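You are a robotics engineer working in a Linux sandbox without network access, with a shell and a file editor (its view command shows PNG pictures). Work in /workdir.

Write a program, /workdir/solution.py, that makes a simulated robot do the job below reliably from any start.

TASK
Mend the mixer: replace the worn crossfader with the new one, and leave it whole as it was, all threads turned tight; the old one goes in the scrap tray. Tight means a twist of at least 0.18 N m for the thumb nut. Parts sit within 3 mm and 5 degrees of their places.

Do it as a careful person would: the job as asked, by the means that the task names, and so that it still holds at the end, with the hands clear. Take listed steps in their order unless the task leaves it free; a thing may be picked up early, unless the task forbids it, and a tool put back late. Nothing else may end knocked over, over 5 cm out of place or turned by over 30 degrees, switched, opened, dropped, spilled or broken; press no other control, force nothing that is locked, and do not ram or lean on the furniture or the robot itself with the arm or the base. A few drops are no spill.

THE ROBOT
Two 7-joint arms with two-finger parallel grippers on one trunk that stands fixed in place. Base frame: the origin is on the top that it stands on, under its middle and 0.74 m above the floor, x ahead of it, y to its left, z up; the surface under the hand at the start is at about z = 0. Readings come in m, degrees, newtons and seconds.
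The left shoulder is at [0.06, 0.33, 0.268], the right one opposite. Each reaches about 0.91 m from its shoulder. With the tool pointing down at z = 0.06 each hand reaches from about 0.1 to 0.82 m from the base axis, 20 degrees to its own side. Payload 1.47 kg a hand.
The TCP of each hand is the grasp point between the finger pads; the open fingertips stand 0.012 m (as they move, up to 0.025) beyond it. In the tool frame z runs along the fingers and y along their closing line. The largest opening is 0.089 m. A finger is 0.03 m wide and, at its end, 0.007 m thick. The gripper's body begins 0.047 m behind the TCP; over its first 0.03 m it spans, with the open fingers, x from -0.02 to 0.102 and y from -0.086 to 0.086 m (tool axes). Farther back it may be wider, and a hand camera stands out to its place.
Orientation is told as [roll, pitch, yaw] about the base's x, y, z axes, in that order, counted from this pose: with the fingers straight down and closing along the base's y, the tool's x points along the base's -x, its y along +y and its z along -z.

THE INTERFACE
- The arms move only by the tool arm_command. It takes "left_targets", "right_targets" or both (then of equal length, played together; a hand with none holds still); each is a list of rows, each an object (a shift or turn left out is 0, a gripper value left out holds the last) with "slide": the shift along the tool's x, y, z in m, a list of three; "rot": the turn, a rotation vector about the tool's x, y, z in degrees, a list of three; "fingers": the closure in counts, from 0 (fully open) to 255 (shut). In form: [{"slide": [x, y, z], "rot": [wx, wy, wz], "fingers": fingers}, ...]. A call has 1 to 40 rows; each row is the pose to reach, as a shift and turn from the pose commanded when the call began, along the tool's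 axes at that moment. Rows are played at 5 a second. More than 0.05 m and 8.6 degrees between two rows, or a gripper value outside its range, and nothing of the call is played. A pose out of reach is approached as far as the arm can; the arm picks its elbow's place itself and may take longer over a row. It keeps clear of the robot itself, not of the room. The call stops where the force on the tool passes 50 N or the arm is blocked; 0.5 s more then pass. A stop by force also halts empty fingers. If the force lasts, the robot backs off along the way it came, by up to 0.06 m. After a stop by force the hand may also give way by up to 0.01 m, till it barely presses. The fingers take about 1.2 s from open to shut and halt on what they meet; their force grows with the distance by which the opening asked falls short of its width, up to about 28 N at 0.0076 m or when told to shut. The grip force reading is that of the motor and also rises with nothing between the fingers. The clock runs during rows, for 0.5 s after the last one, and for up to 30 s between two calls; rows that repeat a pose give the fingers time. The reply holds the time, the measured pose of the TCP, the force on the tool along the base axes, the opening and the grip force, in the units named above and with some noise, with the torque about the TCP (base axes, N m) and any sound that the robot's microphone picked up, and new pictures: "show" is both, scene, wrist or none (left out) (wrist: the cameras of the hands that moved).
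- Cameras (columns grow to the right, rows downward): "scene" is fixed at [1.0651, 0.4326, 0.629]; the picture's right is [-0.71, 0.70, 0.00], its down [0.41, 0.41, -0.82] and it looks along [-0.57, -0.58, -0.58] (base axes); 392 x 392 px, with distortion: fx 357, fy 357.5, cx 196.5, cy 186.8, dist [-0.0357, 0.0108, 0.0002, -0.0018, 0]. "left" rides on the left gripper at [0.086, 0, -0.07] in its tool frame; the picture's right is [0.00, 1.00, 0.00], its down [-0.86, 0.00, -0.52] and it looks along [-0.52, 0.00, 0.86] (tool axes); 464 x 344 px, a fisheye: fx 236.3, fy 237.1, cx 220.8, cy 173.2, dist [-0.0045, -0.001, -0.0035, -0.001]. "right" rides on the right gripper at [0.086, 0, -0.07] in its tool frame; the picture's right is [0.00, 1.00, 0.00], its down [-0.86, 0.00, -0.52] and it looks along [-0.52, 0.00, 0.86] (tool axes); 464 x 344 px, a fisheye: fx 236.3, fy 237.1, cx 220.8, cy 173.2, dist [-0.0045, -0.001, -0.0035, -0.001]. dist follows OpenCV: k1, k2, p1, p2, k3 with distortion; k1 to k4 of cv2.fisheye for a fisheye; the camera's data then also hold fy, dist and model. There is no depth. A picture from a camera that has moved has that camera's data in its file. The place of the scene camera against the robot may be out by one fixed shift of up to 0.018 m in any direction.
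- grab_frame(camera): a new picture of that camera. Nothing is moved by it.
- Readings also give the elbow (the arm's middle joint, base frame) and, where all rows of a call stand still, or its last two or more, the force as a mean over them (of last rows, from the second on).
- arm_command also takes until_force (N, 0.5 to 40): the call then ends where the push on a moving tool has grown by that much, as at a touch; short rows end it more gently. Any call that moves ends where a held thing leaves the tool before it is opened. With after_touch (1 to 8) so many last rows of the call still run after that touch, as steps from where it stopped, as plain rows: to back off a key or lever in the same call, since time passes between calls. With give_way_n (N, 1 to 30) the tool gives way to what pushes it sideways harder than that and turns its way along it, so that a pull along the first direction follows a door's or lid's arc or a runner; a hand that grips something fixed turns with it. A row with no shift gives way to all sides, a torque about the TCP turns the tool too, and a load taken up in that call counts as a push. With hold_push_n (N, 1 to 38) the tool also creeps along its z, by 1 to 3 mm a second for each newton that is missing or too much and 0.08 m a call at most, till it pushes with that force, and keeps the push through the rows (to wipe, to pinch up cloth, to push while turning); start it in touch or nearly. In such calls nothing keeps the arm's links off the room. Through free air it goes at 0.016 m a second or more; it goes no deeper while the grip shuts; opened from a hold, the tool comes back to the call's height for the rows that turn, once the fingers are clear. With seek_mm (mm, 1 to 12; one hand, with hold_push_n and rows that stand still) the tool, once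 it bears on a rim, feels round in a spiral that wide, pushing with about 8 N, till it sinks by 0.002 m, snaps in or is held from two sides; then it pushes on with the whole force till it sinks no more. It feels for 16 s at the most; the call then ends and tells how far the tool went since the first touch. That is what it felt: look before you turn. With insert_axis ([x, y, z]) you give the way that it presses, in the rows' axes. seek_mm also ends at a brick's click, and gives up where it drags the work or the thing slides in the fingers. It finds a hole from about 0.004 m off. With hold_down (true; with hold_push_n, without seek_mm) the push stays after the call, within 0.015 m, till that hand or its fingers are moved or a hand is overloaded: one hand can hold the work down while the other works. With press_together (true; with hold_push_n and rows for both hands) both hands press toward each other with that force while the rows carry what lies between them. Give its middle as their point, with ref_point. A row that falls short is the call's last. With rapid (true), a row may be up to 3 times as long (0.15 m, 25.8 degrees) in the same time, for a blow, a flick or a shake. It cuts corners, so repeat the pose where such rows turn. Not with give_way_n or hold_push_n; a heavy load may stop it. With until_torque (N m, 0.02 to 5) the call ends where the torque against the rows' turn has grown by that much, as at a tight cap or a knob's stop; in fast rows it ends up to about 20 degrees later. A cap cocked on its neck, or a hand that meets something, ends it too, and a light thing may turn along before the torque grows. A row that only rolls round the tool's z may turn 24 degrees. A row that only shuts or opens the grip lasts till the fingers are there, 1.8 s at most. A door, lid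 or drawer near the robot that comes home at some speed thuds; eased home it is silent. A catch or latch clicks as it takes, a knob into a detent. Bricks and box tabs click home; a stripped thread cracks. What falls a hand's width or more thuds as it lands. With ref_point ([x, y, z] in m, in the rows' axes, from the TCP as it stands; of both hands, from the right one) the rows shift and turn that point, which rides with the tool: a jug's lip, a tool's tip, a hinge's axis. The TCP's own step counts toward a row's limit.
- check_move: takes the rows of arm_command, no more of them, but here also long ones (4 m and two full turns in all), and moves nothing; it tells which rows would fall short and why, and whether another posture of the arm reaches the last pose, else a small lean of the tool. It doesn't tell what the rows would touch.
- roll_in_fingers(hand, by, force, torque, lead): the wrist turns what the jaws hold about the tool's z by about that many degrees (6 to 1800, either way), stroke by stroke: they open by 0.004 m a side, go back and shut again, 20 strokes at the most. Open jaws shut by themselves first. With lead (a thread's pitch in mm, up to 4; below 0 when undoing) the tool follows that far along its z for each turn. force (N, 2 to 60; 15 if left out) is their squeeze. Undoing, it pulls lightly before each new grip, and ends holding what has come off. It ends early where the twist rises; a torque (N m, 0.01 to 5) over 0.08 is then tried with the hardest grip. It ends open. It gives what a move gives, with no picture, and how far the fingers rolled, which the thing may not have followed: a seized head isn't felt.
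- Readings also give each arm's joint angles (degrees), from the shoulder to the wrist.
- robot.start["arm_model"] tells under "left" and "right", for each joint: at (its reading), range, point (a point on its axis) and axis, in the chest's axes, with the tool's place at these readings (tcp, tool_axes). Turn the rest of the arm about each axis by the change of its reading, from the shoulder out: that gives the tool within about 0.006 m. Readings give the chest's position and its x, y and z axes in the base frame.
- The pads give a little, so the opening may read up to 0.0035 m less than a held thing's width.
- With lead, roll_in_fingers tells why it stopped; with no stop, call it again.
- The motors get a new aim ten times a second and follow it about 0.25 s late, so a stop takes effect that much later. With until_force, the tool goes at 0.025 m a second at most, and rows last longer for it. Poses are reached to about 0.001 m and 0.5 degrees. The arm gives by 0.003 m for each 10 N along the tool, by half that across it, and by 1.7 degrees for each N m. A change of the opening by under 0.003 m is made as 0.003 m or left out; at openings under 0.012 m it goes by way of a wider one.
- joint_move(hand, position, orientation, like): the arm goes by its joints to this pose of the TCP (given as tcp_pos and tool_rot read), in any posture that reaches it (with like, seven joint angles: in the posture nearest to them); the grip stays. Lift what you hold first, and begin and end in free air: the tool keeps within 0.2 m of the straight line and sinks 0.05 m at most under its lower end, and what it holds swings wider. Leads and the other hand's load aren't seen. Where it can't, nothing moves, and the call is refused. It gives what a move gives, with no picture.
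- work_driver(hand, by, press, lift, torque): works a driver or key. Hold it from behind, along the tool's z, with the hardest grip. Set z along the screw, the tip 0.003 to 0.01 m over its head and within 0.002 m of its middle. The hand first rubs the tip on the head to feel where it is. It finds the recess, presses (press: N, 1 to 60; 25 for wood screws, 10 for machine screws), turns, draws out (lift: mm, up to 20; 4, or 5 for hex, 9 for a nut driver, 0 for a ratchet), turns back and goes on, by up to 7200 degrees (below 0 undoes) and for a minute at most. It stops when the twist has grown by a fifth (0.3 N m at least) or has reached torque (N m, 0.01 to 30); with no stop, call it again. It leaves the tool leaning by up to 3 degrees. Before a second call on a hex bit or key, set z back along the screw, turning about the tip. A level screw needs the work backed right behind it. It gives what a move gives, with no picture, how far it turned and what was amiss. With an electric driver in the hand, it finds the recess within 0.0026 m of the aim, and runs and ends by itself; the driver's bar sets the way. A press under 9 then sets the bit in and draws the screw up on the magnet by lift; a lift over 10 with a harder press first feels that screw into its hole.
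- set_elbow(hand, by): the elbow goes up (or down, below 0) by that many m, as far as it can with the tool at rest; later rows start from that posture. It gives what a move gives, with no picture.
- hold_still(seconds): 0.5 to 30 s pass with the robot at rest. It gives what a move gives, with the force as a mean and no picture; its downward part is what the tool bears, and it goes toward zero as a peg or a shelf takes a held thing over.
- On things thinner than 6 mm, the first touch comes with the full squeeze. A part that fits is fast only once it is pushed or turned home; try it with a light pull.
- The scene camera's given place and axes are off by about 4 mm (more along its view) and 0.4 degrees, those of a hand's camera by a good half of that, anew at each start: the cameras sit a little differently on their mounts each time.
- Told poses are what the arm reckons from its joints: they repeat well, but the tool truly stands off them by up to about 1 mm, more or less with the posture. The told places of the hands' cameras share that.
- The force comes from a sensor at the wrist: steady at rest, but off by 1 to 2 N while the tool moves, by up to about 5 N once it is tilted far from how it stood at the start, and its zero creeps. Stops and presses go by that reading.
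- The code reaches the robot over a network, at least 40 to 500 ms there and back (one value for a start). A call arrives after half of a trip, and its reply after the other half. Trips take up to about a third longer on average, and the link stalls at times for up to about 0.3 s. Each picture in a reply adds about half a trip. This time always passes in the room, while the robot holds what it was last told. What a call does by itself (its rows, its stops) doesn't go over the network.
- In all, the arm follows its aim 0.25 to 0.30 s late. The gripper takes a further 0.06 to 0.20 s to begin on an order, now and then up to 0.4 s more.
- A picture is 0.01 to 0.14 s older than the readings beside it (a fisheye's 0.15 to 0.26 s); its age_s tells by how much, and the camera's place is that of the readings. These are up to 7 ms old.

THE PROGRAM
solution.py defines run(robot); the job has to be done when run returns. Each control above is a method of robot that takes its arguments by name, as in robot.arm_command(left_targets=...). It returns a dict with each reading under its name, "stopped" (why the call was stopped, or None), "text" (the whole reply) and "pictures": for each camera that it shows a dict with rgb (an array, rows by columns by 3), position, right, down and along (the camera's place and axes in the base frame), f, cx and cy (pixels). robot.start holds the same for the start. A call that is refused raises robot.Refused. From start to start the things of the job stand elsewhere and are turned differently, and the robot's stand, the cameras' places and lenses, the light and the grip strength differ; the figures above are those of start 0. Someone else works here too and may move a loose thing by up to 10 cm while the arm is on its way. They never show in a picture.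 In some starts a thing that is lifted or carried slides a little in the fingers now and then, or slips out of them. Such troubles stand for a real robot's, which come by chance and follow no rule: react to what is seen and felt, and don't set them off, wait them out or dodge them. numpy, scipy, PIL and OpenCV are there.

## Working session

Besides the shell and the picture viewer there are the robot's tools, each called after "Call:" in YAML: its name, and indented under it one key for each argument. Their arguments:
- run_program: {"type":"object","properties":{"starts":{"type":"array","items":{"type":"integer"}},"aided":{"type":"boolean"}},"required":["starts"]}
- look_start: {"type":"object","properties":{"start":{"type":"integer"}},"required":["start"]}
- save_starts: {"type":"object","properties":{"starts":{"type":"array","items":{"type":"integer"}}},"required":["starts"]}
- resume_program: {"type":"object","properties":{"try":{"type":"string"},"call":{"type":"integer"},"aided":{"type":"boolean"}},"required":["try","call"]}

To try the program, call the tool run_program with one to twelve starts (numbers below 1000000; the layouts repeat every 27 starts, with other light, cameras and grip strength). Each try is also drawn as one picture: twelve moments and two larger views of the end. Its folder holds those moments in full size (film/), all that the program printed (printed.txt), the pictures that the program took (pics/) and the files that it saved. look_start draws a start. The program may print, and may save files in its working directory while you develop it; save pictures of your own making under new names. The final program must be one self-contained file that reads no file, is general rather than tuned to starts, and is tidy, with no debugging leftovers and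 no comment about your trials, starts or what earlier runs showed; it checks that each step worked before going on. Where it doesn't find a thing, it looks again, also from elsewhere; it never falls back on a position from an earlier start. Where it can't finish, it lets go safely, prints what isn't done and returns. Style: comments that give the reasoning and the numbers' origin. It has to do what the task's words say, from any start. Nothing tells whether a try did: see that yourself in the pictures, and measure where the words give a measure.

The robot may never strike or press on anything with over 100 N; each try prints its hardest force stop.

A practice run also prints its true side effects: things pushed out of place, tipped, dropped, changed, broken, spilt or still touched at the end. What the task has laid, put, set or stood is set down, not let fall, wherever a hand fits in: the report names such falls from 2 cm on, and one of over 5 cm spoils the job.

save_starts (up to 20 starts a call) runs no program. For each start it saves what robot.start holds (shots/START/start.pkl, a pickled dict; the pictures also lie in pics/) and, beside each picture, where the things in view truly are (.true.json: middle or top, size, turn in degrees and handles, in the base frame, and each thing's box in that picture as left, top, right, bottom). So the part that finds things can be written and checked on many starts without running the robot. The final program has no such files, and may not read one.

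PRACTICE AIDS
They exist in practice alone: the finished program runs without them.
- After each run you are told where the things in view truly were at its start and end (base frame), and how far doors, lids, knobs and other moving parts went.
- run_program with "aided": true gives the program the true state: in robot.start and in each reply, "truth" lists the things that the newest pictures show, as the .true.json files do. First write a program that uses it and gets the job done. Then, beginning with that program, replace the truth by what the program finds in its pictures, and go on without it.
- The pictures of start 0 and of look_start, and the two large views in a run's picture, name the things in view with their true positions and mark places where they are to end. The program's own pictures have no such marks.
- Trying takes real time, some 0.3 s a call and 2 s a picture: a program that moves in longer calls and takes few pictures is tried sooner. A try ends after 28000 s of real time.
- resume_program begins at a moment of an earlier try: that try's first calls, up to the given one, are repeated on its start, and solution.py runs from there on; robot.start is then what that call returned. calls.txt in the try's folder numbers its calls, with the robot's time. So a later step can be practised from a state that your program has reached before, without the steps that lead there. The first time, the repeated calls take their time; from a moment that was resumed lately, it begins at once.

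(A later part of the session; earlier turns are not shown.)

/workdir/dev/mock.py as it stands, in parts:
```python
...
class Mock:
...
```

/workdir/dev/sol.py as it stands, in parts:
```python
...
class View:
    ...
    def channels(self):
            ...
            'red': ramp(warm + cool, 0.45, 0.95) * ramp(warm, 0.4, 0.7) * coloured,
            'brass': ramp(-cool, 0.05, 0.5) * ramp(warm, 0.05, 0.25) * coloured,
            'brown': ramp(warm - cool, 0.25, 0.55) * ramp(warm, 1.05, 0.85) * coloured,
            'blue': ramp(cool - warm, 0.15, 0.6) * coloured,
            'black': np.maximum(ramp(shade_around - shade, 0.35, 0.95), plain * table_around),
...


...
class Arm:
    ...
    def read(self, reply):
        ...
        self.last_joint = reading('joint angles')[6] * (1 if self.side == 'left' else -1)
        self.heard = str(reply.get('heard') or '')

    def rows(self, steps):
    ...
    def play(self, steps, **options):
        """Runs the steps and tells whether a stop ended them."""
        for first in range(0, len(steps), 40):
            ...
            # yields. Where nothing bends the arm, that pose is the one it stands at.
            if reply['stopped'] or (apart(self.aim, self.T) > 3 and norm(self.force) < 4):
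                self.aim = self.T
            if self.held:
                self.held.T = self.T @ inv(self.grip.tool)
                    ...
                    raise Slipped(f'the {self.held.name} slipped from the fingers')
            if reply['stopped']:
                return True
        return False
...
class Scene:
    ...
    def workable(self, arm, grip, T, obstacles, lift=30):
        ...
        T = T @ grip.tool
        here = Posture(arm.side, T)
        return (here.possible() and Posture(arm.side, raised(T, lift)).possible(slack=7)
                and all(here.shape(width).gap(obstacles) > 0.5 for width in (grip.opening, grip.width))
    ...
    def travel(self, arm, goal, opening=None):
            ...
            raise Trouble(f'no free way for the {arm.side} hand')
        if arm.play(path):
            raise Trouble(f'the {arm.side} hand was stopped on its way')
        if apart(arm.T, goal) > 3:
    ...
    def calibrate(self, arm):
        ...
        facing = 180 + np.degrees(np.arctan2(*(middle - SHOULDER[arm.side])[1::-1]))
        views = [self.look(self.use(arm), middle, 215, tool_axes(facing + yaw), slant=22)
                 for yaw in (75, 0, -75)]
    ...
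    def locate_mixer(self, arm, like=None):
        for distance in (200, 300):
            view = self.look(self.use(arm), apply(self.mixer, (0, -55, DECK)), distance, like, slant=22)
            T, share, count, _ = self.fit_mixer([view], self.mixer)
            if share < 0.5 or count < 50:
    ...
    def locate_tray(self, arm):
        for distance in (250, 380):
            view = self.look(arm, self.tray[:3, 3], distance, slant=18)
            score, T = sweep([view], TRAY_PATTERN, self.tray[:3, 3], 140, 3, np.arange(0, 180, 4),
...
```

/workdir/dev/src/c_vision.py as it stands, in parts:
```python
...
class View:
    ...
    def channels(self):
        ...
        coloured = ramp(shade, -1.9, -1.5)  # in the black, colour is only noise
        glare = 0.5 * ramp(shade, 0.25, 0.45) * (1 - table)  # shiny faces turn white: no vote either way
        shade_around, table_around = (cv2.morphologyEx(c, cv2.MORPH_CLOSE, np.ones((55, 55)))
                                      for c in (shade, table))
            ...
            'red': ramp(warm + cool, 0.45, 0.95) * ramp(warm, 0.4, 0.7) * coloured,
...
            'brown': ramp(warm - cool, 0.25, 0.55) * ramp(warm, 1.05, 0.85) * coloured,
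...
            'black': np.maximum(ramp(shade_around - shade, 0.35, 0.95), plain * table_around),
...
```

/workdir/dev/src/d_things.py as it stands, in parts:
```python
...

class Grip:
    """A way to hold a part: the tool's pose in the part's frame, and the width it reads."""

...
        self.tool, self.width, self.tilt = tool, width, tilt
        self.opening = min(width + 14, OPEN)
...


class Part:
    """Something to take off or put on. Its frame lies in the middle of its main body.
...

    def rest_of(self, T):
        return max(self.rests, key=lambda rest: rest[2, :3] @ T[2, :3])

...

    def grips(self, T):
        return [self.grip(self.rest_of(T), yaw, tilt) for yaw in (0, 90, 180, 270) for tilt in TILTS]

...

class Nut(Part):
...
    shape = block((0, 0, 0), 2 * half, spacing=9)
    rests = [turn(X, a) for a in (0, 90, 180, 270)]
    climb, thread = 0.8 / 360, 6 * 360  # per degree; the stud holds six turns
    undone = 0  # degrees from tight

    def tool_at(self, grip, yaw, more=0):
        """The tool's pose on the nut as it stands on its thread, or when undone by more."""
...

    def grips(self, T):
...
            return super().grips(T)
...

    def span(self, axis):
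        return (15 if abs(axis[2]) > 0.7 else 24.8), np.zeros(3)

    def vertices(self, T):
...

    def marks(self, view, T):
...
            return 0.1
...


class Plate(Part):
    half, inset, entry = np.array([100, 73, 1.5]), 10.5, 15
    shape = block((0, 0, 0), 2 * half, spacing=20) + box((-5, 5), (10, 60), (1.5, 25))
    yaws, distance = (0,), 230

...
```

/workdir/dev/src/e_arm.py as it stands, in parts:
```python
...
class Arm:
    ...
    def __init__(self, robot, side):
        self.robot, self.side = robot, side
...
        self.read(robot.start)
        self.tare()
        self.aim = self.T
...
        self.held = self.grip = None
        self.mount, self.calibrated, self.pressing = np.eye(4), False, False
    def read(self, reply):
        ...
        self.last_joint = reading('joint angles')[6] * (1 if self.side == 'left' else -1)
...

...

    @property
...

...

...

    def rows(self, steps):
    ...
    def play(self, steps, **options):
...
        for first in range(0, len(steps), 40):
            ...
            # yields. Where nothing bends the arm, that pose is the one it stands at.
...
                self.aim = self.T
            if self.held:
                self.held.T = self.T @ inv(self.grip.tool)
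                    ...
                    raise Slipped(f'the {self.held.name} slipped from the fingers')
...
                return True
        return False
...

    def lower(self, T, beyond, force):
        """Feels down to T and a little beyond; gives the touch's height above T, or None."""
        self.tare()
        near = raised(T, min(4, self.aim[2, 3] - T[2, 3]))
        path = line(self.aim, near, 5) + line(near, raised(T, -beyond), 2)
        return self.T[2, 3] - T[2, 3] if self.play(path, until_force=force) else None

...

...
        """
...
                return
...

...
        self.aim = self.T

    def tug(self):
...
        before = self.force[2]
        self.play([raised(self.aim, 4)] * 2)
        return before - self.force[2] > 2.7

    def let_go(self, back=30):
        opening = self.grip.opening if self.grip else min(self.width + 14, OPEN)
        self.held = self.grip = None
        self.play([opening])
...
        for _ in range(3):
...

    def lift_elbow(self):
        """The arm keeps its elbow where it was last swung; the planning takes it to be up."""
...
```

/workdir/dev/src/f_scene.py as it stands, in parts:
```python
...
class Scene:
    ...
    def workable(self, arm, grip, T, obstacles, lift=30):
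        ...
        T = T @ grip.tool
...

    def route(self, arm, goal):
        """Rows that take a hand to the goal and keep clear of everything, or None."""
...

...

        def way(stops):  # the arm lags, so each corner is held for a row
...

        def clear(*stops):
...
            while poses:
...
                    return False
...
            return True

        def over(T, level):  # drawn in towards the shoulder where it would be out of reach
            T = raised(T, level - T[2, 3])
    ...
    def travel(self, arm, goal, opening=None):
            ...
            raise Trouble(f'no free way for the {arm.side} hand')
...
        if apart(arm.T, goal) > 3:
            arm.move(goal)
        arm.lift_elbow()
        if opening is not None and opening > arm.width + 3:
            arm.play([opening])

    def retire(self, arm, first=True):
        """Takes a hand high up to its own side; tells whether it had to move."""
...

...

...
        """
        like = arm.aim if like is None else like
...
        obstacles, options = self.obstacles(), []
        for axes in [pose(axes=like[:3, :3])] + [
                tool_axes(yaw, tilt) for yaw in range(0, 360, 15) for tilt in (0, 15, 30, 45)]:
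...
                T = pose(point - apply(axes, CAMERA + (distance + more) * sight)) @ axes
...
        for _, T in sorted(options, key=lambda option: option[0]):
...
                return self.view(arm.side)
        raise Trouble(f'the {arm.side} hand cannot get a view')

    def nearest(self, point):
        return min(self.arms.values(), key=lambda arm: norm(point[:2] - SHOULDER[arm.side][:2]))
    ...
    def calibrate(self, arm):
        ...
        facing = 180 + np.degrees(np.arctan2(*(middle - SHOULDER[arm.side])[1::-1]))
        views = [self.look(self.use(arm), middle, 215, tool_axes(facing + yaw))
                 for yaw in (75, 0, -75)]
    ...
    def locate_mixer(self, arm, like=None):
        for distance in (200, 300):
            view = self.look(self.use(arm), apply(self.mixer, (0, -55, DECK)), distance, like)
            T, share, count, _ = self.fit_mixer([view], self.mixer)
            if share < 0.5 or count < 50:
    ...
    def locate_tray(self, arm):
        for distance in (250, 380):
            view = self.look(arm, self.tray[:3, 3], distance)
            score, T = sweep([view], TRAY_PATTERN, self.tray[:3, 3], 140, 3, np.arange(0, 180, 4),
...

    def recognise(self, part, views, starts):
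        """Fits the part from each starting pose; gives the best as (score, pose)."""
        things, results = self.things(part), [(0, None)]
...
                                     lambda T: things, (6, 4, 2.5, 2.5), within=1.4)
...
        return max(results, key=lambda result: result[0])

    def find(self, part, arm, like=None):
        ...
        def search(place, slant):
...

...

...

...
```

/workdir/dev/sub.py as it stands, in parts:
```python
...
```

View /workdir/v/a.png

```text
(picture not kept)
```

```bash
cd /workdir && mkdir -p dev/bak && cp -r dev/src dev/bak/src016 && python3 - <<'E'
import sys; sys.path.insert(0,'dev')
from sub import *
# ---------------- vision: glare is neutral
sub('c',"        shade_around, table_around =","        glare = 0.5 * ramp(shade, 0.35, 0.55)  # shiny faces turn white: no vote either way\n        shade_around, table_around =")
sub('c',"'brass': ramp(-cool, 0.05, 0.5) * ramp(warm, 0.05, 0.25) * coloured,","'brass': np.maximum(ramp(-cool, 0.05, 0.5) * ramp(warm, 0.05, 0.25) * coloured, glare),")
sub('c',"'blue': ramp(cool - warm, 0.15, 0.6) * coloured,","'blue': np.maximum(ramp(cool - warm, 0.15, 0.6) * coloured, glare),")
sub('c',"glare = 0.5 * ramp(shade, 0.35, 0.55)","glare = 0.5 * ramp(shade, 0.25, 0.45) * (1 - table)")
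# ---------------- things
between('d',"class Grip:","class Part:",'''class Grip:
    """A way to hold a part: the tool's pose in the part's frame, and the width it reads."""

    def __init__(self, tool, width, tilt, plan=None):
        self.tool, self.width, self.tilt = tool, width, tilt
        self.opening = min(width + 14, OPEN)
        self.plan = plan or self  # the grip as it was meant, which all choices go by


''')
between('d',"class Nut(Part):","class Plate(Part):",'''class Nut(Part):
    """A twelve-sided disc, 10 mm thick, on a collar."""
    half, inset, entry, sure = np.array([12.4, 12.4, 7.5]), 2.5, 8, 0.85
    shape = block((0, 0, 0), 2 * half, spacing=9)
    rests = [turn(X, a) for a in (0, 90, 180, 270)]
    climb, thread = 0.8 / 360, 6 * 360  # per degree; the stud holds six turns
    undone = 0  # degrees from tight

    def tool_at(self, grip, yaw, more=0):
        """The tool's pose on the nut as it stands on its thread, or when undone by more."""
        return raised(self.T, max(self.undone + more, 0) * self.climb) @ turn(Z, yaw) @ grip.tool

    def rest_of(self, T):
        return self.rests[int(round(np.arccos(np.clip(T[2, 2], -1, 1)) / np.pi * 2))] if abs(T[2, 2]) > 0.7 \\
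            else super().rest_of(T)

    def grips(self, T):
        if abs(T[2, 2]) < 0.7:
            return super().grips(T)
        return [self.grip(self.rest_of(T), yaw, tilt) for yaw in range(0, 360, 30) for tilt in TILTS]

    def span(self, axis):
        return (15 if abs(axis[2]) > 0.7 else 24.8), np.zeros(3)

    def vertices(self, T):
        """Lying flat, only the disc's upper face is lit well enough to be seen."""
        rings = [(12.5, 7.5), (12.5, -2.5), (7.2, -7.5)]
        if abs(T[2, 2]) > 0.7:
            rings = [rings[int(T[2, 2] < 0)]]
        return np.array([(x, y, z) for radius, z in rings for x, y in circle(0, 0, radius, 24)])

    def marks(self, view, T):
        """Its hole is dark. Upside down, the collar lifts that off the middle of the disc."""
        end = 7.5 * np.sign(T[:3, 2] @ (view.T[:3, 3] - T[:3, 3]))
        if abs(T[2, 2]) < 0.7:
            return 0.1
        hole, rim = (view.read('shade', apply(T, np.c_[circle(0, 0, r), np.full(12, end)])) for r in (0.6, 3.6))
        return np.clip(0.3 * (np.sort(rim)[1] - hole.mean()), -0.15, 0.3)


''')
between('d',"    def rest_of(self, T):\n        return self.rests[int","    def grips(self, T):\n        if abs(T[2, 2])","")
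sub('d',"""        end = 7.5 * np.sign(T[:3, 2] @ (view.T[:3, 3] - T[:3, 3]))
        if abs(T[2, 2]) < 0.7:
            return 0.1
""","""        if abs(T[2, 2]) < 0.7:
            return 0.1
        end = 7.5 * np.sign(T[2, 2])
""")
# ---------------- arm
sub('e',"        self.read(robot.start)\n        self.aim = self.T\n","        self.heard = ''\n        self.read(robot.start)\n        self.tare()\n        self.aim = self.T\n        self.unreachable = []\n")
sub('e',"        self.heard = str(reply.get('heard') or '')\n","""        self.heard += str(reply.get('heard') or '')

    def tare(self):
        \"\"\"To be called in free air: the sensor's zero creeps, and changes with the tool's tilt.\"\"\"
        self.zero_force, self.zero_torque, self.heard = self.force, self.torque, ''

    @property
    def load(self):
        return self.force - self.zero_force

    def posture(self, T):
        return Posture(self.side, T)

    def reaches(self, T, slack=0):
        return self.posture(T).possible(slack) and not any(
            apart(T, U) < 70 and norm(rotvec(inv(T) @ U)) < 40 for U in self.unreachable)
""")
sub('e',"""            if reply['stopped'] or (apart(self.aim, self.T) > 3 and norm(self.force) < 4):
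                self.aim = self.T
""","""            short = apart(self.aim, self.T) * (norm(self.force) < 4)
            if reply['stopped'] or short > 3:
                self.aim = self.T
""")
sub('e',"            if reply['stopped']:\n                return True","            if reply['stopped'] or short > 15:\n                return True")
sub('e','"""Runs the steps and tells whether a stop ended them."""','"""Runs the steps and tells whether they were stopped or fell far short."""')
between('e',"    def lower(self","    def lift_elbow",'''    def lower(self, T, beyond, force):
        """Feels down to T and a little beyond; gives the touch's height above T, or None."""
        self.tare()
        near = raised(T, min(4, self.aim[2, 3] - T[2, 3]))
        path = line(self.aim, near, 5) + line(near, raised(T, -beyond), 2)
        return self.T[2, 3] - T[2, 3] if self.play(path, until_force=force) else None

    def bear(self, force):
        """Pushes straight down with that force (pulls, below 0), or until something gives.

        The arm bends like a spring of 1.2 to 3.3 N a millimetre, and in doing so also pushes
        sideways, which would cock a part in its seat. Both are corrected step by step.
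        """
        start = self.T
        for _ in range(14):
            excess = self.load - force * Z
            if norm(excess) < 2.5 or apart(self.T, start) > 8:
                return
            self.move(pose(np.clip(excess * (0.2, 0.2, 0.4), -5, 5)) @ self.aim, 3)

    def seek(self, force):
        """Feels round for the hole and presses straight down, however the tool is tilted."""
        self.play([self.aim] * 5, hold_push_n=force, seek_mm=4, insert_axis=(-self.aim[2, :3]).tolist())
        self.bear(0)
        self.aim = self.T

    def tug(self):
        """Pulls lightly and tells whether the held part stays: 4 mm of give are about 6 N."""
        before = self.force[2]
        self.play([raised(self.aim, 4)] * 2)
        return before - self.force[2] > 2.7

    def let_go(self, back=30):
        opening = self.grip.opening if self.grip else min(self.width + 14, OPEN)
        self.held = self.grip = None
        self.play([opening])
        clear = backed(self.T, back)
        for _ in range(3):
            if apart(self.T, clear) > 4:
                self.move(clear, 12)

''')
# ---------------- scene
between('f','''        here = Posture(arm.side, T)
        return (here.possible() and''',"    def route(",'''        return (arm.reaches(T) and arm.reaches(raised(T, lift), slack=7)
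                and all(arm.posture(backed(T, back)).shape(width).gap(obstacles) > 0.5
                        for back, width in ((0, grip.opening), (0, grip.width), (25, grip.opening))))

''')
between('f',"        def way(stops):","        def over(T, level):",'''        def leg(A, B, step):
            return line(A, B, step, spin(A) - spin(B)) if np.abs(A - B).max() > 0.01 else []

        def way(stops):  # the arm lags, so each corner is held for a row
            legs = [leg(A, B, 28 if arm.held else 42) for A, B in zip(stops, stops[1:])]
            return [T for poses in legs for T in poses + poses[-1:]][:-1]

        def clear(*stops):
            poses = [T for A, B in zip(stops, stops[1:]) for T in leg(A, B, 7)]
            while poses:
                gap = room(poses[-1])  # near its ends a way cannot have more room than they have
                if gap < min([12] + [there - 3 for end, there in ends if apart(poses[-1], end) < 45]):
                    return False
                del poses[-int(np.clip(gap / 7, 1, 5)):]
            return True

''')
between('f',"        if arm.play(path):\n            raise Trouble(f'the {arm.side} hand was stopped on its way')","    def retire(",'''        stopped = arm.play(path)
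        if stopped or norm(rotvec(inv(goal) @ arm.T)) > 6:
            if norm(arm.force) < 4:  # it keeps clear of the robot's own body by rules of its own
                arm.unreachable.append(goal)
            raise Trouble(f'the {arm.side} hand did not get where it was sent')
        if apart(arm.T, goal) > 3:
            arm.move(goal)
        arm.lift_elbow()
        if opening is not None and opening > arm.width + 3:
            arm.play([opening])

''')
between('f',"    def look(self, arm","    def nearest(",'''    def look(self, arm, point, distance, like=None, slant=0):
        """Takes a picture of a point, the tool turned as much like `like` as it can.

        Shiny faces glare when seen from straight above; slant keeps the camera off that line.
        """
        like = arm.aim if like is None else like
        width = arm.width if arm.held or arm.width > 30 else 36  # shut fingers hide the middle
        obstacles, options = self.obstacles(), []
        for axes in [pose(axes=like[:3, :3])] + [
                tool_axes(yaw, tilt) for yaw in range(0, 360, 15) for tilt in (0, 15, 30, 45)]:
            sights = [(abs(down - 24) + abs(side) / 2, turn((side, -down, 0))[:3, 2])
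                      for down in (8, 16, 24, 32) for side in (0, 22, -22)]
            sights = sorted((sight for sight in sights if slant <= angle(apply(axes, sight[1]), -Z) < 40),
                            key=lambda sight: sight[0])
            for (cost, sight), more in product(sights[:3], (0, 40, 90)):
                T = pose(point - apply(axes, CAMERA + (distance + more) * sight)) @ axes
                options.append((cost + norm(rotvec(inv(like) @ T)) + more, T))
        options = [(cost + arm.posture(T).effort() / 3, T) for cost, T in options if arm.reaches(T)]
        for _, T in sorted(options, key=lambda option: option[0]):
            if arm.posture(T).shape(width).gap(obstacles) > 20:
                self.travel(arm, T, None if arm.held else width)
                return self.view(arm.side)
        raise Trouble(f'the {arm.side} hand cannot get a view')

''')
sub('f',"tool_axes(facing + yaw), slant=22)","tool_axes(facing + yaw))")
sub('f',"distance, like, slant=22)\n            T, share","distance, like)\n            T, share")
sub('f',"self.tray[:3, 3], distance, slant=18)","self.tray[:3, 3], distance)")
between('f',"    def recognise(","    def check_hold",'''    def recognise(self, part, views, starts):
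        """Fits the part from each starting pose; gives the best as (score, pose)."""
        things, results = self.things(part), [(0, None)]
        for start in starts:
            T, share, count, _ = fit(views, part.outline, start, part.colour, (6, 6, 0, 0, 0, 25),
                                     lambda T: things, (6, 4, 2.5, 2.5), within=1.4)
            marks = [part.marks(view, T) for view in views]
            if count > 12:  # where it was left is a little likelier than anywhere else
                results.append((share + max(marks, key=abs) + 0.08 * (start is part.T), T))
        return max(results, key=lambda result: result[0])

    def find(self, part, arm, like=None):
        """Looks closely where the part was last; if it is not there, farther and farther about."""
        def search(place, slant):
            views = [self.look(self.use(arm), place, part.distance, like, slant)]
            score, T = self.recognise(part, views, [part.T] * part.settled)
            if score < part.sure:
                yaws = (0, 180) if part.half[0] > 20 else (0, 45, 90, 135)
                starts = [part.lying(*T[:3, 3], yaw_of(T) + yaw, rest)
                          for T in self.candidates(part, views, place, 60)[:2]
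                          for rest in part.rests for yaw in yaws] + [part.T] * part.settled
                score, T = self.recognise(part, views, starts)
                if 0.4 < score < part.sure:  # one view may not tell which way round it lies
                    views.append(self.look(arm, T[:3, 3], part.distance, turn(Z, aside()) @ arm.aim, slant))
                    score, T = self.recognise(part, views, starts)
            if score > 0.55:
                part.T, part.settled = T, True
            return score > 0.55

        def aside():
            return 100 if arm.posture(arm.aim).spin > 0 else -100

        last = part.T[:3, 3]
        if search(last, 21):
            return
        for wide in (False, True):
            views = self.overview() if wide else [self.look(arm, last, 330, like, 21)]
            for T in self.candidates(part, views, (450, 0) if wide else last, 600 if wide else 200)[:3]:
                arm = self.nearest(T[:3, 3])
                if search(T[:3, 3] + 10 * Z, 21 if wide else 28):
                    return
        raise Trouble(f'the {part.name} is not to be found')

''')
E
sed -n 150,330p dev/src/g_job.py | head -5; grep -n "Posture(" dev/src/[fg]*.py | wc -l
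```

```text
        T = part.T if T is None else T
        goal = T @ grip.tool
        self.approach(arm, grip, part, T)
        if arm.move(goal, 5, until_force=6):
            raise Trouble(f'the fingers met something at the {part.name}')
15
```

```bash
cd /workdir && wc -l dev/src/*.py && cat dev/src/e_arm.py
```

```text
  164 dev/src/a_geometry.py
   82 dev/src/b_robot_model.py
  231 dev/src/c_vision.py
  238 dev/src/d_things.py
  158 dev/src/e_arm.py
  371 dev/src/f_scene.py
  543 dev/src/g_job.py
 1787 total


# -------------------------------------------------------------------------- one arm

SHUT = 0
ROW_TURN, ROW_ROLL = 8.3, 23.5  # just under what one row may turn, and roll about the fingers


class Slipped(Trouble):
    """What the hand held is gone."""


def line(A, B, step, twist=None):
    """Poses from A (left out) to B, a row apart. twist picks the way round the tool's z."""
    axis = np.cross(A[:3, 2], B[:3, 2])
    swing = unit(axis) * angle(A[:3, 2], B[:3, 2])
    roll = yaw_of(inv(turn(swing) @ A) @ B)
    if twist is not None:
        roll += 360 * round((twist - roll) / 360)
    n = int(max(apart(A, B) / step, np.hypot(roll, norm(swing)) / ROW_TURN)) + 1
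    return [pose(A[:3, 3] + (B[:3, 3] - A[:3, 3]) * f, (turn(swing, f) @ A @ turn(Z, roll * f))[:3, :3])
            for f in np.arange(1, n + 1) / n]


class Arm:
    """An arm's last readings, the pose it was last told, and what it holds."""

    def __init__(self, robot, side):
        self.robot, self.side = robot, side
        self.heard = ''
        self.read(robot.start)
        self.tare()
        self.aim = self.T
        self.unreachable = []
        self.held = self.grip = None
        self.mount, self.calibrated, self.pressing = np.eye(4), False, False

    def read(self, reply):
        def reading(name):
            return np.array(reply[f'{self.side}_{name}'], float)

        axes = Rotation.from_euler('xyz', reading('tool_rot'), degrees=True).as_matrix()
        self.T = pose(1000 * reading('tcp_pos'), axes) @ DOWN
        self.force, self.torque = reading('wrist_force'), reading('ft_torque')
        self.width, self.elbow = 1000 * float(reading('gripper_width')), 1000 * reading('elbow')
        self.last_joint = reading('joint angles')[6] * (1 if self.side == 'left' else -1)
        self.heard += str(reply.get('heard') or '')

    def tare(self):
        """To be called in free air: the sensor's zero creeps, and changes with the tool's tilt."""
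        self.zero_force, self.zero_torque, self.heard = self.force, self.torque, ''

    @property
    def load(self):
        return self.force - self.zero_force

    def posture(self, T):
        return Posture(self.side, T)

    def reaches(self, T, slack=0):
        return self.posture(T).possible(slack) and not any(
            apart(T, U) < 70 and norm(rotvec(inv(T) @ U)) < 40 for U in self.unreachable)

    def rows(self, steps):
        """Rows for tool poses; a number among them asks for that opening of the fingers."""
        rows, shift, spin = [], np.zeros(3), np.zeros(3)
        for step in steps:
            row = {}
            if np.ndim(step):
                step = inv(self.aim) @ step
                shift, before, spin = step[:3, 3], spin, rotvec(step)
                if norm(spin - before) > 180:  # carry on past half a turn
                    spin = spin - 360 * unit(spin)
            else:
                row['fingers'] = round(255 * (1 - step / OPEN))
            rows.append({'slide': (shift / 1000).tolist(), 'rot': spin.tolist(), **row})
        return rows

    def play(self, steps, **options):
        """Runs the steps and tells whether they were stopped or fell far short."""
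        for first in range(0, len(steps), 40):
            part = steps[first:first + 40]
            reply = self.robot.arm_command(**{f'{self.side}_targets': self.rows(part)}, **options)
            self.read(reply)
            self.aim = ([self.aim] + [step for step in part if np.ndim(step)])[-1]
            # Rows count from the pose last told, which the robot changes when it stops or
            # yields. Where nothing bends the arm, that pose is the one it stands at.
            short = apart(self.aim, self.T) * (norm(self.force) < 4)
            if reply['stopped'] or short > 3:
                self.aim = self.T
            if self.held:
                self.held.T = self.T @ inv(self.grip.tool)
                if self.width < self.grip.width - 5:
                    raise Slipped(f'the {self.held.name} slipped from the fingers')
            if reply['stopped'] or short > 15:
                return True
        return False

    def move(self, T, step=20, **options):
        return self.play(line(self.aim, T, step), **options)

    def settle(self, T):
        """Moves to T and takes up what the joints' play leaves over."""
        self.move(T)
        if apart(self.T, T) > 0.7:
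            self.aim = self.T
            self.move(T)

    def lower(self, T, beyond, force):
        """Feels down to T and a little beyond; gives the touch's height above T, or None."""
        self.tare()
        near = raised(T, min(4, self.aim[2, 3] - T[2, 3]))
        path = line(self.aim, near, 5) + line(near, raised(T, -beyond), 2)
        return self.T[2, 3] - T[2, 3] if self.play(path, until_force=force) else None

    def bear(self, force):
        """Pushes straight down with that force (pulls, below 0), or until something gives.

        The arm bends like a spring of 1.2 to 3.3 N a millimetre, and in doing so also pushes
        sideways, which would cock a part in its seat. Both are corrected step by step.
        """
        start = self.T
        for _ in range(14):
            excess = self.load - force * Z
            if norm(excess) < 2.5 or apart(self.T, start) > 8:
                return
            self.move(pose(np.clip(excess * (0.2, 0.2, 0.4), -5, 5)) @ self.aim, 3)

    def seek(self, force):
        """Feels round for the hole and presses straight down, however the tool is tilted."""
        self.play([self.aim] * 5, hold_push_n=force, seek_mm=4, insert_axis=(-self.aim[2, :3]).tolist())
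        self.bear(0)
        self.aim = self.T

    def tug(self):
        """Pulls lightly and tells whether the held part stays: 4 mm of give are about 6 N."""
        before = self.force[2]
        self.play([raised(self.aim, 4)] * 2)
        return before - self.force[2] > 2.7

    def let_go(self, back=30):
        opening = self.grip.opening if self.grip else min(self.width + 14, OPEN)
        self.held = self.grip = None
        self.play([opening])
        clear = backed(self.T, back)
        for _ in range(3):
            if apart(self.T, clear) > 4:
                self.move(clear, 12)

    def lift_elbow(self):
        """The arm keeps its elbow where it was last swung; the planning takes it to be up."""
        by = Posture(self.side, self.T).elbow[2] - self.elbow[2]
        if by > 12:
            self.read(self.robot.set_elbow(hand=self.side, by=by / 1000))

    def shape(self):
        body = Posture(self.side, self.T).shape(self.width, self.elbow)
        return body + self.held.shape.moved(self.held.T) if self.held else body
```

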